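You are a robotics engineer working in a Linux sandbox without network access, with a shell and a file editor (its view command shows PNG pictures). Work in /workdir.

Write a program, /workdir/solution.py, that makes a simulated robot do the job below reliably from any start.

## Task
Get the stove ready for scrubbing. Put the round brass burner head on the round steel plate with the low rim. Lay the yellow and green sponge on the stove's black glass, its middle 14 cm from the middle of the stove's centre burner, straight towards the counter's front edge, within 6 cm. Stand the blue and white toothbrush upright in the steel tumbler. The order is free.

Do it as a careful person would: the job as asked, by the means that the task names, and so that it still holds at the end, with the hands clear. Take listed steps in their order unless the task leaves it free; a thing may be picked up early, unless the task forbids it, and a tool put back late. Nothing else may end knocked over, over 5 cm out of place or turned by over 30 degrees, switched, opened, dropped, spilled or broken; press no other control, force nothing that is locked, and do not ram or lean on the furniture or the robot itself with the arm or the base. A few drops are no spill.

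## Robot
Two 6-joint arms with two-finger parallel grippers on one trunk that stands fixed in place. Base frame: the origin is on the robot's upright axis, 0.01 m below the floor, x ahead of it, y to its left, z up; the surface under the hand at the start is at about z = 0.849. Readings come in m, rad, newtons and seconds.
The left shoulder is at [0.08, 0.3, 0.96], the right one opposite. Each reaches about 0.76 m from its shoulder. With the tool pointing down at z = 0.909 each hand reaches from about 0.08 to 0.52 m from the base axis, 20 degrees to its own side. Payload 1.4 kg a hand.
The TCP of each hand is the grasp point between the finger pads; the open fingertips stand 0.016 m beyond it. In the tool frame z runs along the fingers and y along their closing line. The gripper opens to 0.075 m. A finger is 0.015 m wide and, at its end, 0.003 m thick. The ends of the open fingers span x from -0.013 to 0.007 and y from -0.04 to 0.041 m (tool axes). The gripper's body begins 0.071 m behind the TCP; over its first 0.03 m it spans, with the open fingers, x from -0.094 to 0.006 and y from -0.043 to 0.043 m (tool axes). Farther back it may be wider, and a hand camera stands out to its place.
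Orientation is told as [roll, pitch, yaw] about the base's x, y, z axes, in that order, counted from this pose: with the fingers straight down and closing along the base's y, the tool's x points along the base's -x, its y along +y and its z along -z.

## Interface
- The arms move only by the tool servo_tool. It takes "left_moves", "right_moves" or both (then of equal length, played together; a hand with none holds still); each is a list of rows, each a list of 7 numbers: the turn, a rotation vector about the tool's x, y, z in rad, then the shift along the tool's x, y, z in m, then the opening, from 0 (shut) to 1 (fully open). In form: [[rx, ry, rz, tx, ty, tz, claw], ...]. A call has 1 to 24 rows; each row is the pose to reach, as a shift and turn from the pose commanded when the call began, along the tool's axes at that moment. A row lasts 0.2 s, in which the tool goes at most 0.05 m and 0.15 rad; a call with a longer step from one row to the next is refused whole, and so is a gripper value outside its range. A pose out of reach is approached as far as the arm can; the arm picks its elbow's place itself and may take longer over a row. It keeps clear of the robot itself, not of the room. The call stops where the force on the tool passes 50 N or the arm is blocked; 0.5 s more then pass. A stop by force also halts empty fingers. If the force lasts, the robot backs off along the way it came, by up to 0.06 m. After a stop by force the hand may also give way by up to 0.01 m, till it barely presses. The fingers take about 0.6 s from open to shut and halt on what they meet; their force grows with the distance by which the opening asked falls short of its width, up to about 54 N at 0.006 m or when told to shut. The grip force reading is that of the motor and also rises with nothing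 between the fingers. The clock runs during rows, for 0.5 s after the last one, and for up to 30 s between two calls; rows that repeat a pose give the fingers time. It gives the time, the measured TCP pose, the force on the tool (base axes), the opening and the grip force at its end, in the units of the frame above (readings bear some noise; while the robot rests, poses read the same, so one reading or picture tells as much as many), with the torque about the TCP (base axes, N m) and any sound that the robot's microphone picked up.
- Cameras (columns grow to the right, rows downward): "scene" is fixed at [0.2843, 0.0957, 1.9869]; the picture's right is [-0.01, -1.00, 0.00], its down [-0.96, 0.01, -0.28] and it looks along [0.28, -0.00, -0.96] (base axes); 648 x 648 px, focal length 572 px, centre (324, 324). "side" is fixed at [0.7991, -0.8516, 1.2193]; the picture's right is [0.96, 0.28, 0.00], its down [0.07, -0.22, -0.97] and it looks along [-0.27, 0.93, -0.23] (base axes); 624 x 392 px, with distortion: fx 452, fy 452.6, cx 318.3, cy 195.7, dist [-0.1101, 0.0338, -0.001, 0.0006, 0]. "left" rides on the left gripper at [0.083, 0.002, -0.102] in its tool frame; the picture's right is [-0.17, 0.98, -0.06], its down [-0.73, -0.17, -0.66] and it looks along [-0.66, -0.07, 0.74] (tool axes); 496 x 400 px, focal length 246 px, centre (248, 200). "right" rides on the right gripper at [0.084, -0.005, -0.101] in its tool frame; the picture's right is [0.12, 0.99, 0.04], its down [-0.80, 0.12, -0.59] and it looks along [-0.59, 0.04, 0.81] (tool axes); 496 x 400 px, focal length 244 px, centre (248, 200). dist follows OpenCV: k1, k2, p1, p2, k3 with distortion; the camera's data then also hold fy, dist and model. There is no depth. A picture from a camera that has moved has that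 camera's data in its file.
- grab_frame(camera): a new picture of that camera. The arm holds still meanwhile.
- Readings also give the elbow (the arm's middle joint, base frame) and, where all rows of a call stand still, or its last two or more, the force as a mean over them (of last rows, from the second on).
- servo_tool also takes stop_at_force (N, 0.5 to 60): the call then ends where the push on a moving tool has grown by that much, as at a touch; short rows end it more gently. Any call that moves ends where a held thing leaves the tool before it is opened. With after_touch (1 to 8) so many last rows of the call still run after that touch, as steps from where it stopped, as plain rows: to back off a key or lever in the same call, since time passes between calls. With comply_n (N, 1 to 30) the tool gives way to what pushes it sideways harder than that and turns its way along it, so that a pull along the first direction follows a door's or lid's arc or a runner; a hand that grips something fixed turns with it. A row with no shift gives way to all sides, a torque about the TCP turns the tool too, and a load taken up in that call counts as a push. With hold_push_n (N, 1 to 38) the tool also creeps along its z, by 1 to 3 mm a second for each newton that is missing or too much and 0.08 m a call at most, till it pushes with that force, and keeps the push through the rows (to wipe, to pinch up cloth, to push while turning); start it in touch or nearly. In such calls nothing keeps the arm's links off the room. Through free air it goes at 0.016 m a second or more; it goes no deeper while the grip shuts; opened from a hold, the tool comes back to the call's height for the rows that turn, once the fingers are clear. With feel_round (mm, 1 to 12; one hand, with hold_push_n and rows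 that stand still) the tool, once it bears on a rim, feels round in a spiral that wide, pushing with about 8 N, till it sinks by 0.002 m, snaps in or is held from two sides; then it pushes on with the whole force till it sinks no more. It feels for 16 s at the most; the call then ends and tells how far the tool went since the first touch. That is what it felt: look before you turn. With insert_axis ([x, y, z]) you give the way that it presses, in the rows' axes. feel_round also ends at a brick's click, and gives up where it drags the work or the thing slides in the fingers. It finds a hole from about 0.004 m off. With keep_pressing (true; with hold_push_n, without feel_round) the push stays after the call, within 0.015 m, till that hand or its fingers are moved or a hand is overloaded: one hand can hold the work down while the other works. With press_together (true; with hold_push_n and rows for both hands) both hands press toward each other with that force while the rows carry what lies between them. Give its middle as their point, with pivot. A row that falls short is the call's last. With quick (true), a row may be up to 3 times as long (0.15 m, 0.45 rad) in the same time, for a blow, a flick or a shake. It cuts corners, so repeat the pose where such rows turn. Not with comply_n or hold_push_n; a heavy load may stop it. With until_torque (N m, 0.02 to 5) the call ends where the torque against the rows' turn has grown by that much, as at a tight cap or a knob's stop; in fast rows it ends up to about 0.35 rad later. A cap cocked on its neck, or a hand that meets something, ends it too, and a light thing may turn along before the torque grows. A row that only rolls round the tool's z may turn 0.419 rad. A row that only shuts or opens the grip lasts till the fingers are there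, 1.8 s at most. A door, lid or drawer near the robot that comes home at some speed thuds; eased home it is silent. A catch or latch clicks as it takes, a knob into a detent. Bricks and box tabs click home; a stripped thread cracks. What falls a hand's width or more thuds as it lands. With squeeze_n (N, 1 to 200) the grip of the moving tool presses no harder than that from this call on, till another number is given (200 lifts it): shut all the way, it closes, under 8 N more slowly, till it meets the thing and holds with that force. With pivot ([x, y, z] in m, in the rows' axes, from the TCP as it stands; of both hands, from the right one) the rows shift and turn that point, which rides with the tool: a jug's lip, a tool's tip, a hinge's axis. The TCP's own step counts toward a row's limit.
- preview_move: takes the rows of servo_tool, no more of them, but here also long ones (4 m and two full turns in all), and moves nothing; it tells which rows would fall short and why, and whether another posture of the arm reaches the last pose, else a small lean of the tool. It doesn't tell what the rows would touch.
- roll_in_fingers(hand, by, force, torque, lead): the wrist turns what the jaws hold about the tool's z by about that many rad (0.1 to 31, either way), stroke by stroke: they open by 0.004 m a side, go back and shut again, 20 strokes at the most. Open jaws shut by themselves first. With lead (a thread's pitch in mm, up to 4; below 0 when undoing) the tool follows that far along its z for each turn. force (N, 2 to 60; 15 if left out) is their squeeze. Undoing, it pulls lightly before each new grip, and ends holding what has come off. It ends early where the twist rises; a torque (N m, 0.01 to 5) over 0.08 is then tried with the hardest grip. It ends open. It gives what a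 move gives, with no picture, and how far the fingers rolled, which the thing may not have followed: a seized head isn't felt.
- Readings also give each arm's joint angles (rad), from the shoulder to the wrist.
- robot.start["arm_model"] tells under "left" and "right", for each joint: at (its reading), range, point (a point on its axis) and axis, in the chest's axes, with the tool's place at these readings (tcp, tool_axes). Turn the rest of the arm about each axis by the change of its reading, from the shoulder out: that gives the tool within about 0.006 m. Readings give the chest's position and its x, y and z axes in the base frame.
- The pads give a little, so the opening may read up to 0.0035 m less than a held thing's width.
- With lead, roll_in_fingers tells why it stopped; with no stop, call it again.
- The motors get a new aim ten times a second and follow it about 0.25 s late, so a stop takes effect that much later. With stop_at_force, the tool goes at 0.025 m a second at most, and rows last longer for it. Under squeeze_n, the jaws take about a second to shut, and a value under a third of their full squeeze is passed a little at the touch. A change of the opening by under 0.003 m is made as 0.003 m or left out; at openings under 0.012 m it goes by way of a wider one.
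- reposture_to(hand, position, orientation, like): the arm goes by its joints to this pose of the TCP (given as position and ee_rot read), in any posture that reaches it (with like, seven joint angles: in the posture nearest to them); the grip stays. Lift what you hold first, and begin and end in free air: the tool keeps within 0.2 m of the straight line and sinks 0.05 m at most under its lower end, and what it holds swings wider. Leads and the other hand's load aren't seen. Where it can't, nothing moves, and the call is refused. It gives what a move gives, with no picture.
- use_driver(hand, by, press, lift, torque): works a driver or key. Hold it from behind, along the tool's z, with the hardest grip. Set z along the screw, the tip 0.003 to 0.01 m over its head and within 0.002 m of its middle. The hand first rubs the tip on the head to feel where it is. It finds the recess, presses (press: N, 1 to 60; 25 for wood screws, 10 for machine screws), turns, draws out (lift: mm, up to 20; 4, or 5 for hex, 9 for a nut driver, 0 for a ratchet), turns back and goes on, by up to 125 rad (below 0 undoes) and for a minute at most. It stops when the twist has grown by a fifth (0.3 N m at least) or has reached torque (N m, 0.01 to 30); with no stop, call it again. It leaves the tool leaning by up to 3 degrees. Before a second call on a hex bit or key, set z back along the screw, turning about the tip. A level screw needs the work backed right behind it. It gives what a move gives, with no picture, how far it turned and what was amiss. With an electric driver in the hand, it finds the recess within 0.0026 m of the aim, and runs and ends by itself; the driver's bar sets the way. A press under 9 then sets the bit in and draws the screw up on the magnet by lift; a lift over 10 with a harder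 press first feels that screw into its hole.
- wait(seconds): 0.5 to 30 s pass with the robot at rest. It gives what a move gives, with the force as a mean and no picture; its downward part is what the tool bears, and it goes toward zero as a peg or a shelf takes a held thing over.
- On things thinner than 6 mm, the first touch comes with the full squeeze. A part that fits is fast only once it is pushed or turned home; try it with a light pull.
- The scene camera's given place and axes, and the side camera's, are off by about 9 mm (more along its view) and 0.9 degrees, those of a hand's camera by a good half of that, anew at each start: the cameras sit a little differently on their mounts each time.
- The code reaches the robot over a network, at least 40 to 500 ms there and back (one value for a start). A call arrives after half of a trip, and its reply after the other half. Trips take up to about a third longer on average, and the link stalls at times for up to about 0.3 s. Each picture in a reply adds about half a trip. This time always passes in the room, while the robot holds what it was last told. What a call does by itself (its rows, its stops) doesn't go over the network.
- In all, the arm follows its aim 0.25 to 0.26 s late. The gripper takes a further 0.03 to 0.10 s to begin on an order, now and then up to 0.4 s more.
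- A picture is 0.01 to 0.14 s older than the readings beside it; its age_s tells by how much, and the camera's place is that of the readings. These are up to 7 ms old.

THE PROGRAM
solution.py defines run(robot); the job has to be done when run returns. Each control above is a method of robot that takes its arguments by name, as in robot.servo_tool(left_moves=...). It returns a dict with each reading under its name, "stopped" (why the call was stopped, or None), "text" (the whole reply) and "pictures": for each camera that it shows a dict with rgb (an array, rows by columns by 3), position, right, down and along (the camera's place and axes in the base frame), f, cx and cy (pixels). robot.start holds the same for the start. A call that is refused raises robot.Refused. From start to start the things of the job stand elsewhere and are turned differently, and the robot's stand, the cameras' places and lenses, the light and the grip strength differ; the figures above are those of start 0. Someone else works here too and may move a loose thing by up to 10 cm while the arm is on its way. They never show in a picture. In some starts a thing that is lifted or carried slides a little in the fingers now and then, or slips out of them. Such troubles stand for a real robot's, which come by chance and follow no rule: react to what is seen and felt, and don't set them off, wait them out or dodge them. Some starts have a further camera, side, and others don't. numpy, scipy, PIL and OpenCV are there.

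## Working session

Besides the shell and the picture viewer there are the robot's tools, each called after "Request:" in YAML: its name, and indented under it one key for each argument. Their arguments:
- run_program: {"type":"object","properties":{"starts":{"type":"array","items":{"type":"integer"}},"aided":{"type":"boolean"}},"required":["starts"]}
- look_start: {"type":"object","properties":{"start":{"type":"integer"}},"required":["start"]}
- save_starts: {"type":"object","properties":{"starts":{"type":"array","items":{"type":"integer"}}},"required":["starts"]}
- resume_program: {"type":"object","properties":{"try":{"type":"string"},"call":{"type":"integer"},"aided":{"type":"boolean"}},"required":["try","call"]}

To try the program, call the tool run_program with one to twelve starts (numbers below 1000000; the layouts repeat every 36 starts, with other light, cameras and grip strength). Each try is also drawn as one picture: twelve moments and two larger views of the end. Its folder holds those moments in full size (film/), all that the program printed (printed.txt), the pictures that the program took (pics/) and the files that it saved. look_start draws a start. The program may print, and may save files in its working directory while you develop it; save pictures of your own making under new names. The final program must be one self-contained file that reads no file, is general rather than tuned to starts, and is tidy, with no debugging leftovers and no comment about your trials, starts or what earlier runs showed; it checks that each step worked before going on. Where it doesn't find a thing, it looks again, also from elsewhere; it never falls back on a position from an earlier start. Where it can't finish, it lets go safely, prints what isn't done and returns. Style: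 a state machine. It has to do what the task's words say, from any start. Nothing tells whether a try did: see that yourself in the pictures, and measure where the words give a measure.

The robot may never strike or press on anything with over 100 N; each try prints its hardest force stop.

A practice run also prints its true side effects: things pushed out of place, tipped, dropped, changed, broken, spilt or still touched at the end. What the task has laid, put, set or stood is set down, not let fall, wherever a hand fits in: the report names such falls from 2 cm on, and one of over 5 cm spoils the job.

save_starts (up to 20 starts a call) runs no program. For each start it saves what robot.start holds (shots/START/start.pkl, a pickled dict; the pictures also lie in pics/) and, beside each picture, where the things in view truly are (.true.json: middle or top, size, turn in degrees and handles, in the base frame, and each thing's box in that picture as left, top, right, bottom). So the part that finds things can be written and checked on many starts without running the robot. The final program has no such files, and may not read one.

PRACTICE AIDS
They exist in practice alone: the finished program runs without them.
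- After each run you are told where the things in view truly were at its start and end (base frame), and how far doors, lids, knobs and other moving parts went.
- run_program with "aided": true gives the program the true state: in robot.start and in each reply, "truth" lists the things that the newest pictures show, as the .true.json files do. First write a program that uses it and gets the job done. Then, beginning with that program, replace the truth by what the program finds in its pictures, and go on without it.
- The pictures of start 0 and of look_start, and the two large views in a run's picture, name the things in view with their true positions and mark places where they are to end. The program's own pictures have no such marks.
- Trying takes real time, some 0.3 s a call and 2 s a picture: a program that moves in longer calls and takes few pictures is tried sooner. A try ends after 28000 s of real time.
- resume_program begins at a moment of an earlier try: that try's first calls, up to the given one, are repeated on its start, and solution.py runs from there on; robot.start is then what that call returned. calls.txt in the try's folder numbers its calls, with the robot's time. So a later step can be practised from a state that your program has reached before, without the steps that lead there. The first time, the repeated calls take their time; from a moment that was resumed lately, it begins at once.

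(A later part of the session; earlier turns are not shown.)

```bash
cd /workdir/dev && cat src/50_kitchen.py
```

```text
# The kitchen, and planning in it

class Plan(NamedTuple):
    """The open fingers come down as in approach and then hold as in grip. A stopover is a pose of the tool, or None."""

    cost: float
    arm: Arm
    approach: np.ndarray
    grip: np.ndarray
    stopover: np.ndarray


class Kitchen:
    """What is known of the room: the counter's height and edge, the stove, the vessels and the things."""

    def __init__(self, arms):
        self.arms = arms
        self.counter = COUNTER_HEIGHT
        self.stove = self.edge = None
        self.plate = Vessel(self, radius=0.125, rim=0.026, floor=0.003, least_score=0.45)
        self.tumbler = Vessel(self, radius=0.037, rim=0.092, floor=0.004, least_score=0.57)
        self.vessels = self.plate, self.tumbler
        self.head, self.sponge, self.brush = self.things = BurnerHead(self), Sponge(self), Toothbrush(self)

    def from_stove(self, points):
        return box_distance(local(self.stove, points)[..., :2], [STOVE_FRONT, -STOVE_SIDE], [STOVE_BACK, STOVE_SIDE])

    def on_stove(self, points):
        return self.from_stove(points) < 0

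    def beside_stove(self, points):
        inward, sideways, _ = np.moveaxis(local(self.edge, points), -1, 0)
        return (inward > -0.01) & (inward < 0.55) & (np.abs(sideways) < 0.9) & ~self.on_stove(points)

    def bare(self, points, margin=0.03):
        """Where there is only the counter's stone, with this much room round it."""
        bare = (local(self.edge, points)[..., 0] > margin) & (self.from_stove(points) > margin + 0.04)
        for vessel in self.vessels:
            bare &= np.logical_not(vessel.holds(points, -margin))
        return bare

    def resting(self, pose):
        """The pose let down or raised on to the surface at its place."""
        place = origin(pose)
        floor = self.counter + GLASS * self.on_stove(place) + self.plate.floor * self.plate.holds(place)
        return shift(UP * (floor - place[2])) @ pose

    def way_up(self, arm, poses):
        """The way on which the tool leaves each pose; over the stove, at the end of the arm's reach, it slants back."""
        return UP - (origin(poses) - arm.kinematics.base) * [0.4, 0.4, 0] * self.on_stove(origin(poses))[..., None]

    def raised(self, arm, poses, height):
        return shift(self.way_up(arm, poses) * height) @ poses

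    def sponge_goal(self):
        return origin(self.stove) - self.edge[:3, 0] * SPONGE_DISTANCE + UP * GLASS

    def distances(self, points, without):
        """From each point to the surfaces that things lie on, and to everything else but one thing."""
        stove = local(self.stove, points)
        surfaces = np.minimum(box_distance(local(self.edge, points), [-0.02, -3, -1], [3, 3, 0]),
                              box_distance(stove, [STOVE_FRONT, -STOVE_SIDE, -1], [STOVE_BACK, STOVE_SIDE, GLASS]))
        others = [box_distance(stove, [KNOB_FRONT, -0.09, 0.036], [0, 0.09, 0.083]),
                  box_distance(stove, [-0.05, -STOVE_SIDE, -1], [1, STOVE_SIDE, GLASS + 0.045]),
                  box_distance(points, [-0.08, -0.39, 0], [0.18, 0.39, 0.895]),
                  post_distance(points, np.array([-0.05, 0, 0]), 0.04, 3)]
        others += [post_distance(stove, np.array([-BURNER_SETBACK, side * BURNER_SPAN / 2, 0]), 0.045, GLASS + 0.02) for side in (-1, 1)]
        plate, tumbler = self.vessels
        if plate.place is not None:
            surfaces = np.minimum(surfaces, post_distance(points, plate.place, plate.radius, plate.floor))
            over_rim = np.maximum(points[..., 2] - self.counter - plate.rim, 0)
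            others.append(np.hypot(apart(points, plate.place) - plate.radius, over_rim) - 0.003)
        if tumbler.place is not None:
            others.append(post_distance(points, tumbler.place, tumbler.radius + 0.002, tumbler.rim))
            if self.brush.pose is None and without is not self.brush:
                others.append(post_distance(points, tumbler.place, 0.075, BRUSH_LENGTH))
        for thing in self.things:
            if thing is not without and thing.pose is not None:
                middles, radii = thing.balls[:, :3], thing.balls[:, 3:]
                others.append(box_distance(local(thing.pose, points), (middles - radii).min(0), (middles + radii).max(0)))
        return surfaces, np.min(others, 0)

    def clearance(self, arm, postures, opening, thing=None, grip=None, touching=False):
        """The least room round the arm in each posture.

        The thing doesn't count as an obstacle; with a grip it rides in the hand. Touching fingers may be on a surface.
        """
        middles, radii = arm.balls(postures, opening)
        shoulder, elbow, _, _, tool = arm.kinematics.chain(postures)
        hand = len(radii) - 5
        own = np.minimum(rod_distance(middles, shoulder, elbow), post_distance(middles, arm.kinematics.base, 0.01, 0.0)) - 0.045
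        room = (own - radii)[..., :hand].min(-1)
        if grip is not None:
            middles = np.concatenate([middles, carry(tool @ inverse(grip), thing.balls[:, :3])], -2)
            radii = np.concatenate([radii, thing.balls[:, 3]])
        surfaces, others = self.distances(middles, thing)
        surfaces[..., :2 * len(arm.FINGER)] += 0.03 * touching
        other = next(each for each in self.arms if each is not arm)
        *joints, _, other_tool = other.kinematics.chain(other.posture)
        joints += [origin(other_tool), origin(other_tool @ other.mount)]
        for a, b, radius in zip(joints, joints[1:], (0.05, 0.06, 0.1, 0.03)):
            others = np.minimum(others, rod_distance(middles, a, b) - radius)
        return np.minimum(room, (np.minimum(surfaces, others) - radii).min(-1))

    def strain(self, arm, poses, opening, thing=None, touching=False, wanted=0.025):
        """For each pose of the tool: 0 if easy, more near a joint's limit or an obstacle, infinite if impossible."""
        postures = arm.kinematics.posture(poses)
        margin = arm.leeway(poses)
        possible = margin.min(-1) > 0.06
        strain = np.full(possible.shape, np.inf)
        if possible.any():
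            chosen = postures[possible], np.broadcast_to(opening, possible.shape)[possible]
            parts = zip(*(np.array_split(each, len(each) // 2000 + 1) for each in chosen))
            room = np.concatenate([self.clearance(arm, *part, thing, None, touching) for part in parts])
            tight = np.where(room > wanted - 0.022, 4 * (np.maximum(wanted - room, 0) / 0.022) ** 2, np.inf)
            strain[possible] = tight + ((np.maximum(0.25 - margin[possible], 0) / 0.2) ** 2).sum(-1)
        return strain

    def visit_strain(self, arm, thing, poses, rise, opening=None):
        """The strain of coming down on each of the poses from this far above it."""
        opening = np.broadcast_to(thing.claw if opening is None else opening, poses.shape[:-2])
        strain = self.strain(arm, poses, opening, thing, True)
        possible = np.isfinite(strain)
        strain[possible] += 0.5 * self.strain(arm, self.raised(arm, poses[possible], rise), opening[possible], thing, True)
        return strain

    def best_target(self, arm, thing, grip):
        """(cost, pose of the tool) for setting the thing down in its place."""
        poses, costs = thing.targets(arm, grip)
        costs = costs + self.visit_strain(arm, thing, poses, thing.lift)
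        return costs.min(), poses[costs.argmin()]

    def stopovers(self, thing):
        """Poses on the free counter, before the stove or near the thing, in which it could be laid to be taken anew."""
        here = local(self.edge, origin(thing.pose))[1]
        along = np.arange(min(here - 0.02, -STOVE_SIDE - 0.34), max(here + 0.02, STOVE_SIDE), 0.04)
        inward, sideways, heading = grid([0.08, 0.12, 0.16, 0.2], along, np.arange(12) * np.pi / 6)
        poses = self.edge @ standing(np.c_[inward, sideways, 0 * inward], heading)
        points = carry(poses, thing.balls[:, :3])
        return poses[self.bare(points, 0.03).all(-1) & (self.distances(points, thing)[1].min(-1) > 0.04)]

    def pick_costs(self, arm, thing, approaches, grips):
        """The strain of each approach, counting the room that the thing needs to turn square to the fingers."""
        poses = thing.facing(arm) @ approaches
        room = self.distances(carry(poses @ inverse(grips)[:, None], thing.balls[:, :3]), thing)[1] - thing.balls[:, 3]
        lost = min(0.02, room[0, 0].min()) - room.min(-1)
        failures = sum(np.linalg.norm(approaches - plan.approach, axis=(-2, -1)) < 0.25 for plan in thing.failed_plans if plan.arm is arm)
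        return self.visit_strain(arm, thing, poses, thing.rise, thing.opening(approaches)) + (np.maximum(lost, 0) / 0.008) ** 2 + 0.25 * failures ** 2

    def plan(self, thing, favoured, favour):
        """The cheapest way to bring the thing to its place, or first to a stopover; None if there is none."""
        (holds, hold_costs), (slants, slant_costs) = thing.holds(), thing.slants()
        grips, approaches = thing.grip(*holds), thing.grip(*(each[:, None] for each in holds), *slants)
        picks, best_approaches, finals, plans = {}, {}, {}, []
        for arm in self.arms:
            costs = self.pick_costs(arm, thing, approaches, grips) + slant_costs
            picks[arm], best_approaches[arm] = hold_costs + costs.min(1), approaches[np.arange(len(grips)), costs.argmin(1)]
            finals[arm] = np.array([self.best_target(arm, thing, grip)[0] if thing.relayable or pick < picks[arm].min() + 2 else np.inf
                                    for grip, pick in zip(grips, picks[arm])])
            hold = np.argmin(picks[arm] + finals[arm])
            cost = np.inf if thing.propped() else picks[arm][hold] + finals[arm][hold]
            plans.append(Plan(cost, arm, best_approaches[arm][hold], grips[hold], None))
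        least = min((final + hold_costs).min() for final in finals.values())
        stopovers = self.stopovers(thing) if thing.relayable and min(plan.cost for plan in plans) > least + STOPOVER_COST else []
        if len(stopovers):
            def visits(arm, costs):
                strain, useful = np.full((len(stopovers), len(grips)), np.inf), costs < costs.min() + 3
                strain[:, useful] = self.visit_strain(arm, thing, stopovers[:, None] @ grips[useful], thing.rise)
                return strain + costs

            onward = np.min([visits(arm, hold_costs + finals[arm]).min(1) for arm in self.arms], 0)
            onward += STOPOVER_COST + 3 * apart(origin(stopovers), origin(thing.pose))
            for arm in self.arms:
                costs = visits(arm, picks[arm]) + onward[:, None]
                stop, hold = np.unravel_index(costs.argmin(), costs.shape)
                plans.append(Plan(costs.min(), arm, best_approaches[arm][hold], grips[hold], stopovers[stop] @ grips[hold]))
        best = min(plans, key=lambda plan: plan.cost - favour * (plan.arm is favoured))
        return best if np.isfinite(best.cost) else None

    def drag_way(self, arm, thing):
        """A free way along its surface that brings the thing nearer: to the stove's front or on to open counter."""
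        place = origin(thing.pose)
        ways = np.vstack([circle(length, count=24) for length in (0.02, 0.035, 0.05, 0.065, 0.08, 0.1)])
        passed = carry(thing.pose, thing.balls[:, :3]) + np.multiply.outer([0.0, 0.35, 0.7, 1.0], ways)[:, :, None]
        room = (self.distances(passed, thing)[1] - thing.balls[:, 3]).min(-1)
        costs = apart(place + ways, arm.kinematics.base) + 0.3 * np.linalg.norm(ways, axis=1) - np.minimum(room[-1], 0.06)
        allowed = room.min(0) >= np.minimum(room[0], 0.006)
        if self.on_stove(place):
            costs -= self.from_stove(place + ways)
            allowed &= self.from_stove(place + ways) < -0.045
        else:
            allowed &= self.bare(place + ways, 0.04) & (local(self.edge, place + ways)[:, 0] > 0.08)
        if not allowed.any():
            raise Impasse(f"the {thing.name} has no free way")
        return ways[allowed][costs[allowed].argmin()]

    def fingertip_on(self, arm, thing, way):
        """The opening and the pose with which the lower fingertip rests on the thing and can go along the way."""
        points = carry(thing.pose, thing.model)
        top = np.r_[points[:, :2].mean(0), points[:, 2].max()]
        heading = arm.heading_to(top)
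        short, opening, swing, tilt, roll = grid([0.0, 0.008], [0.0, 0.03, 0.06], [0.0, -0.4, 0.4],
                                                 np.arange(0.4, 1.31, 0.05), [-1.57, -1.2, 1.2, 1.57])
        tip = np.c_[0 * roll, -np.sign(roll) * (opening / 2 + 0.003), 0 * roll + FINGERTIPS[0, 2]]
        poses = shift(top - np.outer(short, level(heading))) @ pointing(heading + swing, tilt) @ turn(2, roll) @ shift(-tip)
        costs = 100 * short + swing ** 2 + tilt ** 2 + 20 * np.abs(opening - 0.04)
        costs += sum(self.visit_strain(arm, thing, each, 0.02, opening) for each in (poses, shift(way) @ poses))
        if np.isinf(costs.min()):
            raise Impasse(f"the {thing.name} is out of reach")
        return opening[costs.argmin()], poses[costs.argmin()]

    def tipping_stroke(self, arm):
        """The first and last pose of the tool in a stroke across the top of the upended sponge."""
        middle, across = origin(self.sponge.pose @ shift(UP * SPONGE_HEIGHT / 2)), self.sponge.pose[:3, 2]
        sense, swing, tilt = grid([-1, 1], [0.0, -0.5, 0.5, -1.0, 1.0], np.arange(0, 1.6, 0.05))
        way, tool = np.outer(sense, across), pointing(arm.heading_to(middle) + swing, tilt) @ shift([0, 0, -0.01])
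        starts, ends = (shift(middle + UP * 0.022 + way * length) @ tool for length in (-0.048, 0.02))
        landing = middle + way * 0.046
        wanted = self.sponge_goal() if self.on_stove(middle) else carry(self.edge, local(self.edge, middle[None]) * [0, 1, 1] + [0.12, 0, 0])
        costs = 40 * apart(landing, wanted) + 5 * (self.distances(landing, self.sponge)[1] < 0.04) + swing ** 2 + tilt ** 2
        costs += self.strain(arm, starts, 0.0) + self.strain(arm, self.raised(arm, starts, 0.04), 0.0) + self.strain(arm, ends, 0.0, self.sponge)
        if np.isinf(costs.min()):
            raise Impasse("the sponge stands on its side, out of reach")
        return starts[costs.argmin()], ends[costs.argmin()]

    def viewpoint(self, arm, point, tool, distance):
        """A pose, turned much like this one of the tool, whose camera has the point before the fingers; or None."""
        heading = arm.heading_to(point)
        swing, lean, nearer = grid([0.0, -0.4, 0.4], np.arange(-0.6, 1.0, 0.15), [0.0, 0.02, -0.03, -0.07, -0.12])
        turned = turn(2, heading + swing) @ turn(1, -lean) @ turn(2, -heading) @ shift(-origin(tool)) @ tool
        poses = shift(point) @ turned @ shift(-origin(arm.mount) - np.outer(distance - nearer, [-0.35, 0.0, 0.94]))
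        costs = 0.5 * self.strain(arm, poses, arm.opening, wanted=0.04) + 3 * np.abs(swing) + 2 * np.abs(lean) + 12 * np.abs(nearer)
        costs += 100 * np.maximum(point[2] + 0.06 - (poses @ arm.mount)[:, 2, 3], 0)
        if self.tumbler.place is not None:
            sight = np.linspace(origin(poses @ arm.mount), np.broadcast_to(point, origin(poses).shape), 12)
            costs += 4 * (post_distance(sight, self.tumbler.place, self.tumbler.radius, self.tumbler.rim) < 0.01).any(0)
        return poses[costs.argmin()] if np.isfinite(costs.min()) else None

    def hide_neighbours(self, picture, thing, behind):
        """Marks the tumbler and the sponge where they stand before the thing, or no more than this far behind it."""
        tumbler, sponge, camera, bodies = self.tumbler, self.sponge, origin(picture.pose), []
        if tumbler.seen():
            bodies.append(tumbler.place + np.vstack([circle(tumbler.radius, height) for height in (0, tumbler.rim)]))
        if sponge.seen() and thing is not sponge:
            bodies.append(carry(sponge.pose, sponge.hull))
        for body in bodies:
            if apart(body.mean(0), camera) < apart(carry(thing.pose, thing.model).mean(0), camera) + behind:
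                picture.hide(body)

    def path(self, arm, goal, thing=None, grip=None):
        """Postures that lead to this pose with room to spare; a carried thing stays low over the counter."""
        ends = [arm.posture, arm.kinematics.posture(goal)]
        at_ends = self.clearance(arm, np.array(ends), arm.opening, thing, grip)

        def judge(starts, stops):
            postures = np.linspace(starts, stops, 25, axis=1)
            room = self.clearance(arm, postures, arm.opening, thing, grip)
            places = origin(arm.kinematics.pose(postures))
            length = np.linalg.norm(np.diff(places, axis=1), axis=-1).sum(1) + 0.08 * np.abs(stops - starts).max(1)
            risk = 20 * (np.maximum(0.04 - room, 0) / 0.04) ** 2
            if grip is not None:
                risk += 60 * np.maximum(0.07 - local(self.edge, places)[..., 0], 0)
            possible = room.min(1) > min(0.012, at_ends.min() - 0.002)
            return np.where(possible, 0.02 + length * (1 + risk.mean(1)), np.inf), room.min(1), risk.mean(1)

        _, room, risk = judge(ends[0][None], ends[1][None])
        if room[0] > min(0.035, at_ends.min() - 0.001) and (risk[0] < 0.3 or np.abs(ends[0] - ends[1]).max() < 0.3):
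            return ends[1:]
        nodes = list(ends)
        for share in (0.0, 0.35, 0.65, 1.0):
            posture = ends[0] + (ends[1] - ends[0]) * share
            pose = arm.kinematics.pose(posture)
            for out, up in ((0, 0.04), (0, 0.09), (0, 0.16), (0, 0.24), (-0.06, 0.02), (-0.12, 0.06), (0.07, 0.05)):
                leaned = turn(2, posture[0]) @ turn(1, -np.arange(0, 0.9, 0.1)) @ turn(2, -posture[0]) @ shift(-origin(pose)) @ pose
                poses = shift(origin(pose) + level(posture[0]) * out + UP * up) @ leaned
                possible = np.isfinite(self.strain(arm, poses, arm.opening, thing))
                nodes += list(arm.kinematics.posture(poses[possible][:1]))
        nodes, pairs = np.array(nodes), np.triu_indices(len(nodes), 1)
        graph = np.zeros((len(nodes), len(nodes)))
        graph[pairs] = judge(nodes[pairs[0]], nodes[pairs[1]])[0]
        costs, following = dijkstra(graph, directed=False, indices=1, return_predecessors=True)
        if np.isinf(costs[0]):
            raise Setback(f"the {arm.hand} arm has no clear way")
        route = [following[0]]
        while route[-1] != 1:
            route.append(following[route[-1]])
        return list(nodes[route])
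```

```bash
cd /workdir/dev && cat src/30_arm.py; cat b.py; cat ed.py
```

```text
# The arms

class Descent(NamedTuple):
    """How to feel for a surface. The touch is expected between early above a pose and beyond below it.

    Firmness is the way that the command goes on to make sure of it; push is the part of that way that stays.
    """

    early: float
    beyond: float
    firmness: float
    push: float = 0.0


class Arm:
    """Moves one arm and keeps its readings.

    Reading and command are postures as the motors count them. All other postures and poses are true ones: the
    calibration adds an offset to each joint and shifts the base so that the TCP of the home posture stays in place.
    """

    # Balls (x, y, z, radius) in the tool's axes; a finger's y counts outward from its pad.
    FINGER = np.array([[0.002, 0.001, 0.011, 0.005], [-0.005, 0.001, 0.011, 0.005], [-0.003, 0.002, -0.008, 0.009],
                       [-0.005, 0.007, -0.03, 0.011], [-0.025, 0.007, -0.028, 0.011], [-0.008, 0.013, -0.055, 0.014],
                       [-0.035, 0.013, -0.055, 0.014], [-0.06, 0.012, -0.057, 0.014], [-0.082, 0.01, -0.068, 0.013]])
    BODY = np.array([[x, y, -0.087, 0.018] for x in (-0.011, -0.044, -0.077) for y in (-0.03, 0.0, 0.03)]
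                    + [[-0.044, 0.0, z, 0.033] for z in (-0.125, -0.165)]
                    + [[x, 0.0, -0.109, 0.008] for x in (0.0, 0.016, 0.032, 0.048, 0.064)])
    FINGER_HULL = np.array([[x, y, 0.016] for x in (0.007, -0.01) for y in (0.0, 0.003)]
                           + [[x, y, z] for x, z in ((0.007, -0.06), (0.007, -0.08), (-0.094, -0.07)) for y in (0.0, 0.028)])
    BODY_HULL = np.array(list(itertools.product((0.0, -0.094), (-0.07, 0.07), (-0.069, -0.14))))
    STIFFNESS = np.array([80.0, 80.0, 80.0, 10.0, 10.0, 10.0])

    def __init__(self, robot, hand):
        self.robot, self.hand = robot, hand
        points = robot.start["arm_model"][hand]["point"]
        base = np.array([*points[0][:2], points[1][2]]) + robot.start["chest position"]
        self.nominal = self.kinematics = Kinematics(base)
        self.offsets = np.zeros(6)
        self.calibrated = False
        self.counter, self.scene_fix = COUNTER_HEIGHT, np.eye(4)
        self.take(robot.start)
        self.home = self.command = self.reading
        self.command_known = True
        self.claw, self.load = self.opening, 0.0
        self.told_mount = self.mount = inverse(self.pose) @ camera_pose(robot.start["pictures"][hand])

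    def take(self, reply):
        rotation = Rotation.from_euler("xyz", reply[self.hand + "_ee_rot"]).as_rotvec()
        self.reading = self.nominal.posture(motion(rotation, reply[self.hand + "_position"]) @ TOOL_DOWN)
        self.opening = reply[self.hand + "_opening"]
        self.reply = reply

    @property
    def posture(self):
        return self.reading + self.offsets

    @property
    def pose(self):
        return self.kinematics.pose(self.posture)

    def kinematics_with(self, offsets):
        shifted = origin(self.nominal.pose(self.home + offsets)) - origin(self.nominal.pose(self.home))
        return Kinematics(self.nominal.base - shifted)

    def leeway(self, poses):
        """How far each joint is from its limits. A nearly straight elbow, where readings go astray, counts as one."""
        postures = np.stack([self.kinematics.posture(poses) - self.offsets, self.nominal.posture(poses)])
        return np.minimum(postures - Kinematics.LOW - [0, 0, 0.27, 0, 0, 0], Kinematics.HIGH - postures).min(0)

    def heading_to(self, point):
        return heading_of(point - self.kinematics.base)

    def balls(self, postures, opening):
        """The middles and radii of balls round the hand (fingers first), the wrist and the forearm."""
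        _, elbow, wrist, hub, tool = self.kinematics.chain(postures)
        finger = self.FINGER[:, :3] + np.multiply.outer(opening, [[0, 0.5, 0]])
        body = np.vstack([self.BODY, [*origin(self.mount @ shift([0, 0, -0.012])), 0.018]])
        links = [origin(hub @ shift([-0.06, 0, 0]))] + [wrist + (elbow - wrist) * share for share in (0, 0.25, 0.5, 1)]
        middles = [carry(tool, part) for part in (finger, finger * [1, -1, 1], body[:, :3])] + [np.stack(links, -2)]
        return np.concatenate(middles, -2), np.r_[self.FINGER[:, 3], self.FINGER[:, 3], body[:, 3], [0.042] * len(links)]

    def look(self):
        shot = self.robot.grab_frame(camera=self.hand)["pictures"][self.hand]
        self.reading = self.nominal.posture(camera_pose(shot) @ inverse(self.told_mount))
        picture = Picture(shot, self.pose @ self.mount)
        finger = self.FINGER_HULL + [0, self.opening / 2, 0]
        for part in (finger, finger * [1, -1, 1], self.BODY_HULL):
            picture.hide(part, self.mount)
        return picture

    def hide_in(self, picture):
        """Marks what the arm hides in a picture from above."""
        *joints, hub, _ = self.kinematics.chain(self.posture)
        for a, b in zip(joints, joints[1:] + [origin(hub)]):
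            picture.hide(np.vstack([a + circle(0.06), b + circle(0.06)]))
        for middle, radius in zip(*self.balls(self.posture, self.opening)):
            picture.hide(middle + circle(radius + 0.006))

    def play(self, commands, **options):
        for first in range(0, len(commands), 24):
            part = np.clip(commands[first:first + 24], Kinematics.LOW + [0, 0, 0.15, 0, 0, 0], Kinematics.HIGH)
            steps = inverse(self.nominal.pose(self.command)) @ self.nominal.pose(part)
            rows = np.c_[rotation_of(steps), origin(steps), np.full(len(part), np.clip(self.claw / FULL_OPENING, 0, 1))]
            self.take(self.robot.servo_tool(**{self.hand + "_moves": rows.tolist()}, **options))
            self.command = part[-1]
            if self.reply["stopped"] or "out of reach" in self.reply["text"]:
                self.command, self.command_known = self.reading, False
                raise Setback(f"the {self.hand} arm stopped short ({self.reply['stopped'] or 'out of reach'})")

    def restate_command(self):
        """After a stop the commanded pose is unknown; this commands the present one outright."""
        if not self.command_known:
            command, pose = self.reading, self.nominal.pose(self.reading) @ TOOL_DOWN
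            angles = Rotation.from_matrix(pose[:3, :3]).as_euler("xyz")
            self.take(self.robot.reposture_to(hand=self.hand, position=origin(pose).tolist(), orientation=angles.tolist(),
                                              like=self.reply[self.hand + "_joint angles"]))
            self.command, self.command_known = command, True

    def lag(self, posture):
        """By how much friction keeps each joint behind its command."""
        reach = apart(origin(self.kinematics.pose(posture)), self.kinematics.base)
        return np.array([0.004, 0.002 + 0.025 * reach ** 2, 0.007, 0.007, 0.005, 0.005])

    def sag(self, posture):
        """By how much the load in the hand pulls each joint off its command."""
        rises = self.kinematics.pose(posture + 1e-4 * np.eye(6))[:, 2, 3] - self.kinematics.pose(posture)[2, 3]
        return -self.load * rises / 1e-4 / self.STIFFNESS

    def follow(self, waypoints, pace=1.0):
        """Goes through the postures, easing in and out, with the command ahead of each joint by its lag."""
        waypoints = [self.posture, *waypoints]
        fine = np.concatenate([np.linspace(a, b, 40) for a, b in zip(waypoints, waypoints[1:])])
        poses = self.kinematics.pose(fine)
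        steps = inverse(poses[:-1]) @ poses[1:]
        rows = np.maximum(np.linalg.norm(origin(steps), axis=1) / 0.034, np.linalg.norm(rotation_of(steps), axis=1) / 0.115)
        rows = np.concatenate([[0], np.cumsum(np.maximum(rows, np.abs(np.diff(fine, axis=0)).max(1) / 0.2))]) / pace
        count = int(np.ceil(rows[-1])) + 2
        speeds = np.minimum(np.minimum(np.arange(count), np.arange(count)[::-1]) + 1, 3)
        marks = np.cumsum(speeds) / speeds.sum() * rows[-1]
        commands, previous, lead = [], self.posture, self.command - self.reading + self.sag(self.posture)
        for posture in np.array([np.interp(marks, rows, joint) for joint in fine.T]).T:
            change, lag = posture - previous, self.lag(posture)
            held = np.clip(lead, -lag, lag)
            wanted = held + (lag * np.sign(change) - held) * np.minimum(np.abs(change) / 0.008, 1)
            lead = lead + np.clip(wanted - lead, -0.012, 0.012)
            commands.append(posture - self.offsets + lead - self.sag(posture))
            previous = posture
        self.play(commands)

    def jacobian(self):
        """For each joint, the TCP's shift and the tool's turn (as a shift at 0.12 m) per radian, in the tool's axes."""
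        steps = inverse(self.pose) @ self.kinematics.pose(self.posture + 1e-4 * np.eye(6))
        return np.c_[origin(steps), 0.12 * rotation_of(steps)].T / 1e-4

    def settle(self, pose, across=0.002):
        """Nudges the joints through their friction until the tool is at the pose, most exactly across the fingers."""
        for _ in range(10):
            step = inverse(self.pose) @ pose
            miss = np.concatenate([origin(step), 0.12 * rotation_of(step)])
            if abs(miss[1]) < across and np.linalg.norm(miss) < 0.005:
                return
            jacobian = self.jacobian()
            change = np.linalg.solve(jacobian.T @ jacobian + 0.025 ** 2 * np.eye(6), jacobian.T @ miss)
            if np.linalg.norm(miss) < 0.005:
                joint = np.argmax(jacobian[1] ** 2 / (jacobian ** 2).sum(0))
                change = np.eye(6)[joint] * miss[1] / jacobian[1, joint]
            change *= np.abs(change) * np.linalg.norm(jacobian, axis=0) > min(across, 0.0012)
            lead = self.command - self.reading + self.sag(self.posture)
            slack = np.maximum(0.6 * self.lag(self.posture) - lead * np.sign(change), 0)
            command = self.command + np.clip(0.8 * change + np.sign(change) * slack, -0.025, 0.025)
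            self.play([np.clip(command, self.reading - 0.07, self.reading + 0.07)])

    def touch_down(self, pose, way_up, descent):
        """Sinks on the pose until the tool stops following; returns how far above the pose that was."""
        early, beyond, firmness, push = descent

        def above(height, drift=0.0):
            return self.kinematics.posture(shift(way_up * height + drift) @ pose)

        self.follow([above(self.pose[2, 3] - pose[2, 3] - 0.014)], 0.3)
        height, missed = self.pose[2, 3] - pose[2, 3], 0.0
        while height > -beyond and missed < (firmness if height < early else 0.012):
            step = np.clip(height - early, 0.004, 0.004 if missed else 0.01)
            drift = np.clip(0.5 * (origin(pose) + way_up * height - origin(self.pose)), -0.002, 0.002) * (missed == 0)
            self.play([self.command + above(height - step, drift) - above(height)])
            sunk, height = height - (self.pose[2, 3] - pose[2, 3]), self.pose[2, 3] - pose[2, 3]
            missed = 0.0 if sunk > 0.6 * step else missed + (step - sunk if sunk > -0.001 else 0.3 * step)
        if missed:
            self.play([self.command + above(height + missed - push) - above(height)])
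        return height

    def bear_down(self, force):
        """Presses down on what the fingers touch with this force, in the same posture."""
        before, self.load = self.sag(self.posture), -force
        self.play(np.linspace(self.command, self.command + before - self.sag(self.posture), 6)[1:])

    def set_claw(self, opening, squeeze=200, rows=1):
        self.claw = opening
        self.play([self.command] * rows, squeeze_n=squeeze)

    def shut(self, squeeze):
        """Shuts the fingers. On a thin thing they may overshoot the squeeze; then they take it anew."""
        self.set_claw(0.0, squeeze, rows=3)
        for gap in (0.007, 0.008, 0.009, 0.01):
            if self.opening > 0.002 and self.reply[self.hand + "_grip_force"] > 2 * squeeze + 6:
                self.set_claw(self.opening + gap)
                self.set_claw(0.0, squeeze, rows=3)
from show import *
S=pickle.load(open('faces.pkl','rb')); out=[]
def pitting(t,p):
    inside=cv2.erode(cv2.fillConvexPoly(np.zeros_like(p.hidden),cv2.convexHull(p.project(carry(t.pose,t.model)).astype(np.int32)),1),np.ones((7,7)))
    dy,dx=np.gradient(np.log(cv2.GaussianBlur(p.grey,(0,0),0.6)+15)); (dyy,dxy),dxx=np.gradient(dy),np.gradient(dx,axis=1)
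    pit=((dxx+dyy)/2-np.hypot((dxx-dyy)/2,dxy))*inside
    return np.sort(pit[pit>=cv2.dilate(pit,np.ones((3,3)))])[-20]
for run,e in S:
    p=pic(e); t=BurnerHead(Kitchen([])); t.pose=e['believed']
    if not t.aim(p): continue
    d=origin(p.pose)-origin(t.pose)
    out.append((pitting(t,p)*1000,run[1:3]+':'+run[9:],e['truth']['small burner head']['tilt'],np.linalg.norm(d)*100,np.degrees(np.arcsin(unit(d)[2]))))
o=sorted(out)
print(*['%.0f %s t%d d%.0f e%.0f'%x for x in o[:14]],sep=' | '); print(*['%.0f %s t%d d%.0f e%.0f'%x for x in o if x[4]>35],sep=' | ')
def sub(path, old, new, count=1):
    s=open(path).read(); assert old in s, (path, old[:70]); open(path,'w').write(s.replace(old,new,count))
def between(path, a, b, new):
    s=open(path).read(); i=s.index(a); j=s.index(b,i+1) if b else len(s); open(path,'w').write(s[:i]+new+s[j:])
H,G,P,A,T,K,J=['/workdir/dev/src/'+n for n in '00_head.py 10_geometry.py 20_pictures.py 30_arm.py 40_things.py 50_kitchen.py 60_job.py'.split()]
D='/workdir/dev/debug.py'
```

```bash
cd /workdir/dev && cat src/20_pictures.py
```

```text
# Pictures

def camera_pose(shot):
    axes = np.array([shot["right"], shot["down"], shot["along"]]).T
    return motion(Rotation.from_matrix(axes).as_rotvec(), shot["position"])


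class Picture:
    """A colour-balanced picture, the pose of its camera, and which of its pixels the robot's hand hides."""

    def __init__(self, shot, pose):
        rgb = np.asarray(shot["rgb"], np.float32)
        usable = rgb[(rgb.max(2) < 245) & (rgb.min(2) > 35) & (rgb.min(2) > 0.62 * rgb.max(2))]
        cast = np.median(usable / usable.mean(1, keepdims=True), 0) if len(usable) else np.ones(3)
        white = np.clip((rgb.min(2, keepdims=True) - 200) / 40, 0, 1)
        self.rgb = np.minimum(rgb / cast * (1 - white) + rgb.mean(2, keepdims=True) * white, 255).astype(np.float32)
        self.grey = self.rgb.mean(2)
        self.hidden = np.zeros(self.grey.shape, np.uint8)
        self.pose, self.focal = pose, shot["f"]
        self.centre = np.array([shot["cx"], shot["cy"]]) - 0.5

    def project(self, points, pose=None):
        seen = local(self.pose if pose is None else pose, np.asarray(points))
        return np.clip(seen[..., :2] / np.maximum(seen[..., 2:], 1e-3) * self.focal + self.centre, -1e4, 1e4)

    def rays(self, pixels):
        """The directions of pixels in the camera's axes."""
        flat = (np.asarray(pixels, float) - self.centre) / self.focal
        return np.concatenate([flat, np.ones(flat.shape[:-1] + (1,))], -1)

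    def on_plane(self, pixels, height, pose=None):
        pose = self.pose if pose is None else pose
        rays = self.rays(pixels) @ pose[:3, :3].T
        return origin(pose) + rays * (height - pose[2, 3]) / np.minimum(rays[..., 2:], -1e-3)

    def hide(self, points, pose=None):
        """Marks the pixels that a convex body with these corners covers."""
        cv2.fillConvexPoly(self.hidden, cv2.convexHull(self.project(points, pose).astype(np.int32)), 1)

    def shows(self, pixels, border=0):
        """Whether these pixels lie in the picture and are not hidden."""
        last = np.array(self.grey.shape[::-1]) - 1
        hidden = cv2.dilate(self.hidden, np.ones((2 * border + 1, 2 * border + 1)))
        column, row = np.moveaxis(np.clip(np.round(pixels), 0, last).astype(int), -1, 0)
        return ((pixels >= border) & (pixels <= last - border)).all(-1) & (hidden[row, column] == 0)

    def sample(self, points):
        """The colours at a two-dimensional array of points, and where they are in view."""
        pixels = self.project(points).astype(np.float32)
        return cv2.remap(self.rgb, pixels, None, cv2.INTER_LINEAR, borderMode=cv2.BORDER_REPLICATE), self.shows(pixels)


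class TopView:
    """A picture redrawn on a level plane; columns run along the base's x, rows along its y."""

    def __init__(self, picture, height, middle=None, reach=0.85, cell=0.002):
        middle = picture.on_plane(picture.centre, height) if middle is None else middle
        steps = np.arange(-round(reach / cell), round(reach / cell) + 1) * cell
        x, y = np.meshgrid(middle[0] + steps, middle[1] + steps)
        self.cell, self.points = cell, np.stack([x, y, np.full_like(x, height)], -1)
        self.rgb, self.valid = picture.sample(self.points)
        self.grey = self.rgb.mean(2)

    def place(self, column, row):
        return self.points[0, 0] + np.array([column, row, 0.0]) * self.cell


def colour_mask(rgb, colour, saturation=0.22, brightness=45):
    hsv = cv2.cvtColor(cv2.GaussianBlur(rgb, (0, 0), 0.8), cv2.COLOR_RGB2HSV)
    low, high = HUES[colour]
    return (hsv[..., 0] > low) & (hsv[..., 0] < high) & (hsv[..., 1] > saturation) & (hsv[..., 2] > brightness)


def vivid_mask(rgb, colour, share):
    """Where a matt thing has this colour, sheen included, and at least this share of the strongest tint near by."""
    hsv = cv2.cvtColor(cv2.GaussianBlur(rgb, (0, 0), 0.8), cv2.COLOR_RGB2HSV)
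    tint = hsv[..., 1] * hsv[..., 2] * colour_mask(rgb, colour, 0.06, 20)
    strongest = cv2.dilate(cv2.erode(tint, np.ones((5, 5))), np.ones((151, 151)))
    return (tint > np.maximum(share * strongest, 14)) & (strongest > 22)


def patches(mask, least):
    """The connected parts of a mask that hold at least so many pixels, largest first."""
    mask = cv2.morphologyEx(mask.astype(np.uint8), cv2.MORPH_OPEN, np.ones((3, 3)))
    mask = cv2.morphologyEx(mask, cv2.MORPH_CLOSE, np.ones((3, 3)))
    count, labels, stats, _ = cv2.connectedComponentsWithStats(mask)
    return [labels == k for k in sorted(range(1, count), key=lambda k: -stats[k, 4]) if stats[k, 4] >= least]


def outline(patch):
    return max(cv2.findContours(patch.astype(np.uint8), cv2.RETR_EXTERNAL, cv2.CHAIN_APPROX_NONE)[0], key=len)[:, 0]


def filled(mask):
    """The mask without holes."""
    contours = cv2.findContours(mask.astype(np.uint8), cv2.RETR_EXTERNAL, cv2.CHAIN_APPROX_SIMPLE)[0]
    return cv2.drawContours(np.zeros(mask.shape, np.uint8), contours, -1, 1, cv2.FILLED)


def core(mask, corners):
    """The parts of a mask into which a convex shape with these corners fits; smaller neighbours drop off."""
    corners = corners - corners.mean(0)
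    half = np.ceil(np.abs(corners).max(0)).astype(int)
    hull = cv2.convexHull(np.round(np.vstack([corners, -corners]) + half).astype(np.int32))
    shape = cv2.fillConvexPoly(np.zeros(2 * half[::-1] + 1, np.uint8), hull, 1)
    return cv2.morphologyEx(filled(mask), cv2.MORPH_OPEN, shape) > 0


def slopes(grey, blur=1.0):
    """The direction in which the picture brightens, of a length near 1 on every clear edge."""
    dy, dx = np.gradient(np.log(cv2.GaussianBlur(grey, (0, 0), blur) + 15))
    size = np.hypot(dx, dy) + 0.03 / blur
    return dx / size, dy / size


def bright_discs(view, radius, allowed=True):
    """(score, middle) of discs of about this radius, best first; a whole, sharp outline scores near 1.

    A disc is brighter than its ground, except where that glares.
    """
    dx, dy = (slope * view.valid for slope in slopes(view.grey))
    radii = radius / view.cell * np.linspace(0.93, 1.07, 9)
    glare = np.float32(cv2.dilate(cv2.erode(view.grey, np.ones((5, 5))), np.ones((9, 9))) > 150)
    responses = []
    for size in radii:
        y, x = np.mgrid[-int(size) - 3:int(size) + 4, -int(size) - 3:int(size) + 4]
        distance = np.hypot(x, y) + 1e-9
        ring = np.exp(-0.5 * ((distance - size) / 0.6) ** 2)
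        ring /= ring.sum() * distance
        plain, glaring = (-cv2.filter2D(dx * part, -1, ring * x) - cv2.filter2D(dy * part, -1, ring * y)
                          for part in (1 - glare, glare))
        responses.append(plain + np.abs(glaring))
    response = np.max(responses, 0) * allowed
    spokes = circle(1.0, count=90)[:, :2]
    found = []
    for row, column in zip(*np.nonzero((response >= cv2.dilate(response, np.ones((15, 15)))) & (response > 0.15))):
        size = radii[np.argmax([each[row, column] for each in responses])]
        rings = ([column, row] + spokes * (size + np.array([-0.7, 0.0, 0.7, 3.0]))[:, None, None]).astype(np.float32)
        slope = np.stack([cv2.remap(each, rings[:3], None, cv2.INTER_LINEAR) for each in (dx, dy)], -1)
        strength = np.linalg.norm(slope, axis=-1) + 1e-6
        inward = -(slope * spokes).sum(-1) / strength
        inward = np.maximum(inward, -inward * (cv2.remap(view.grey, rings[3:], None, cv2.INTER_LINEAR) > 130))
        in_view = cv2.remap(np.float32(view.valid), rings[:3], None, cv2.INTER_NEAREST).mean()
        found.append(((strength * inward ** 12).max(0).mean() / max(in_view, 0.55), view.place(column, row)))
    return sorted(found, key=lambda disc: -disc[0])


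def find_stove(picture, counter):
    """The pose of the centre burner's foot, its x towards the stove's back, from the three drip trays."""
    trays = bright_discs(TopView(picture, counter + TRAY_RIM), TRAY_RADIUS)[:15]
    best, found = 0.6, None
    for (score_a, a), (score_b, b) in itertools.combinations(trays, 2):
        misfit = abs(apart(a, b) / BURNER_SPAN - 1)
        if misfit < 0.07:
            back = unit(np.cross(a - b, UP))
            back *= np.sign(back @ (a + b))
            centre = (a + b) / 2 + back * BURNER_SETBACK
            score_c, seen = next((tray for tray in trays if apart(tray[1], centre) < 0.02), (0.0, centre))
            score = score_a + score_b + score_c - 2 * misfit
            if score > best:
                best, found = score, standing((seen if score_c > 0.5 else centre) - UP * TRAY_RIM, heading_of(back))
    return found


def find_counter_edge(picture, stove):
    """A pose on the counter's front edge, its x inward: the first long line before the stove with light beyond it."""
    view = TopView(picture, stove[2, 3])
    dx, dy = slopes(view.grey, 1.5)
    strong = view.valid & (np.hypot(dx, dy) > 0.6)
    offsets, dx, dy = (view.points - origin(stove))[strong], dx[strong], dy[strong]
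    headings = heading_of(stove[:3, 0]) + np.radians(np.arange(-25, 25, 0.5))
    distances = np.arange(0.4, 0.8, view.cell)
    votes = []
    for inward in map(level, headings):
        square = -(dx * inward[0] + dy * inward[1]) > 0.97 * np.hypot(dx, dy)
        votes.append(np.convolve(np.histogram(-offsets[square] @ inward, distances)[0], np.ones(3), "same"))
    votes = np.array(votes)
    if votes.max() < 100:
        return None
    lines = np.argwhere((votes >= cv2.dilate(votes, np.ones((17, 17)))) & (votes > 0.45 * votes.max()))
    row, column = min(lines, key=lambda line: line[1])
    return standing(origin(stove) - level(headings[row]) * distances[column], headings[row])


def rate_patches(view, mask, size, shiny_disc=False):
    """Yields, for each patch of the mask, its misfit to this length and width and its pose along its length."""
    for patch in patches(mask & view.valid, 0.3 * np.prod(size) / view.cell ** 2):
        middle, sides, angle = cv2.minAreaRect(outline(patch))
        misfit = np.abs(np.log((np.sort(sides)[::-1] * view.cell + 0.01) / (np.array(size) + 0.013))).sum()
        if shiny_disc and misfit < 1:
            hull = cv2.convexHull(outline(patch))
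            roundness = cv2.contourArea(hull) / (np.pi * cv2.minEnclosingCircle(hull)[1] ** 2)
            contrast = view.grey[apart(view.points, view.place(*middle)) < 0.4 * min(sides) * view.cell + 0.002].std()
            misfit += max(0.0, 0.88 - roundness) + max(0.0, 1 - contrast / 20)
        yield misfit, standing(view.place(*middle), np.radians(angle + 90 * (sides[1] > sides[0])))


def bristle_evidence(picture, brush):
    """Above 0 if the brush's white neck goes on along the pose's x, below 0 if it goes on at the other end."""
    scores = []
    for sense in (1, -1):
        x, y = np.meshgrid(BLUE_MIDDLE + sense * np.linspace(0.068, 0.115, 16), np.linspace(-0.018, 0.018, 13))
        rgb, valid = picture.sample(carry(brush, np.stack([x, y, np.full_like(x, BRUSH_AXIS)], -1)))
        whiteness = np.log(cv2.blur(rgb.min(2), (3, 1)) + 15)
        middle, sides = whiteness[4:9].max(0), np.maximum(whiteness[:2].mean(0), whiteness[-2:].mean(0))
        seen = valid[4:9].all(0)
        score = np.clip(middle - sides - 0.3, -0.3, 0.4) + np.clip(middle - np.log(150), -0.6, 0.3)
        scores.append(np.median(score[seen]) if seen.sum() > 3 else 0.0)
    return scores[0] - scores[1]


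def fit_outline(picture, mask, model, placed, spreads, trust=(1.0, 1.0)):
    """Fits a convex model, put in place by placed(parameters), to the patch of the mask that suits it best.

    Trust holds the weights of the outline's lower side, which reflections blur, and of its upper one, which sheen does.
    Returns the pose and the misfit in pixels, or None and infinity.
    """
    spokes = circle(1.0, count=32)[:, :2]
    guess = carry(placed(np.zeros(len(spreads))), model)
    hull = cv2.convexHull(picture.project(guess).astype(np.float32))[:, 0]
    candidates = [(0.0, patch) for patch in patches(mask & (picture.hidden == 0), 0.15 * cv2.contourArea(hull))[:3]]
    if candidates and np.ptp(hull, axis=0).max() < 300:
        largest = candidates[0][1]
        for doubt, share, fringe in ((0.1, 0.35, 5), (1.0, 0.65, 9)):
            near_core = cv2.dilate(np.uint8(core(largest, share * hull)), np.ones((fringe, fringe))) > 0
            candidates += [(doubt, patch) for patch in patches(largest & near_core, 1)[:1]]
    upward = spokes @ unit(np.diff(picture.project([guess.mean(0), guess.mean(0) + UP * 0.01]), axis=0)[0])
    weights = np.select([upward < -0.2, upward > 0.3], trust, 1.0)
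    found = [(np.inf, None, np.inf)]
    for doubt, patch in candidates:
        edge = outline(patch).astype(float)
        extents = edge @ spokes.T
        usable = ~((extents > extents.max(0) - 1.0) & ~picture.shows(edge, 3)[:, None]).any(0) & (weights > 0)
        if usable.sum() < 0.35 * np.count_nonzero(weights):
            continue

        def misfits(parameters):
            drawn = picture.project(carry(placed(parameters), model)) @ spokes[usable].T
            return (drawn.max(0) - extents.max(0)[usable]) * weights[usable]

        parameters = robust_fit(misfits, spreads)
        misfit = np.abs(misfits(parameters)).mean()
        found.append((misfit + doubt + 0.5 * np.linalg.norm(parameters / spreads), placed(parameters), misfit))
    return min(found, key=lambda each: each[0])[1:]


def find_fingertips(picture, expected):
    """The pixels of both dark fingertips before a light background, or None."""
    tips = []
    along = unit(np.array([[0, 1], [-1, 0]]) @ (expected[1] - expected[0]))
    for left, top in np.round(expected).astype(int) - [42, 28]:
        window = cv2.GaussianBlur(picture.grey, (0, 0), 0.7)[max(top, 0):top + 72, max(left, 0):left + 84]
        light, dark = np.median(window[:12]), np.percentile(window, 3)
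        fingers = [patch for patch in patches(window < (light + dark) / 2, 60) if patch[-1].any()]
        if light < 1.6 * dark + 10 or not fingers or fingers[0][0].any():
            return None
        pixels = np.argwhere(fingers[0])[:, ::-1] + [max(left, 0), max(top, 0)]
        tips.append(pixels[pixels @ along > (pixels @ along).max() - 2.0].mean(0) + along * 1.5)
    return np.array(tips)


def speckle_matches(pictures, height, bare):
    """(i, j, pixels in i, pixels in j) of the same specks of the counter in pairs of pictures."""
    sift, features, matches = cv2.SIFT_create(contrastThreshold=0.012), [], []
    for picture in pictures:
        pixels = np.stack(np.meshgrid(*map(np.arange, picture.grey.shape[::-1])), -1)
        points = picture.on_plane(pixels, height)
        mask = bare(points) & (apart(points, origin(picture.pose)) < 0.4) & picture.shows(pixels, 5)
        spots, descriptors = sift.detectAndCompute(picture.grey.astype(np.uint8), mask.astype(np.uint8))
        features.append((np.array([spot.pt for spot in spots]) - 0.25, descriptors))
    for i, j in itertools.combinations(range(len(pictures)), 2):
        if min(len(features[i][0]), len(features[j][0])) < 15:
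            continue
        pairs = cv2.BFMatcher().knnMatch(features[i][1], features[j][1], k=2)
        pairs = [first for first, second in pairs if first.distance < 0.78 * second.distance]
        if len(pairs) < 15:
            continue
        a, b = features[i][0][[pair.queryIdx for pair in pairs]], features[j][0][[pair.trainIdx for pair in pairs]]
        good = np.flatnonzero(cv2.findHomography(a, b, cv2.RANSAC, 1.2)[1])
        if len(good) >= 12:
            good = good[np.linspace(0, len(good) - 1, min(len(good), 30)).astype(int)]
            matches.append((i, j, a[good], b[good]))
    return matches


def speckle_ties(scene, pictures, height, bare):
    """(point of the counter, its pixel in the scene picture) for spots that the hand's pictures show too."""
    def texture(view):
        grey = np.log(view.grey + 15)
        return np.clip(cv2.GaussianBlur(grey, (0, 0), 0.9) - cv2.GaussianBlur(grey, (0, 0), 4), -0.15, 0.15)

    ties, half, search = [], 20, 38
    for picture in pictures:
        middle = picture.on_plane(picture.centre * [1, 0.6], height)
        near, far = (TopView(each, height, middle, 0.3) for each in (picture, scene))
        usable, near_texture, far_texture = near.valid & bare(near.points), texture(near), texture(far)
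        reach = half + search
        for row, column in itertools.product(range(reach, len(usable) - reach, half), repeat=2):
            if usable[row - half:row + half + 1, column - half:column + half + 1].mean() > 0.97:
                scores = cv2.matchTemplate(far_texture[row - reach:row + reach + 1, column - reach:column + reach + 1],
                                           near_texture[row - half:row + half + 1, column - half:column + half + 1],
                                           cv2.TM_CCOEFF_NORMED)
                _, score, _, (x, y) = cv2.minMaxLoc(scores)
                if score > 0.35:
                    ties.append((near.place(column, row), far.place(column + x - search, row + y - search)))
    if not ties:
        return []
    offsets = np.array([seen - point for point, seen in ties])
    agree = apart(offsets[:, None], offsets[None]) < 0.01
    chosen = np.flatnonzero(agree[agree.sum(1).argmax()])
    return [(ties[k][0], scene.project(ties[k][1])) for k in chosen] if len(chosen) >= 4 else []
```

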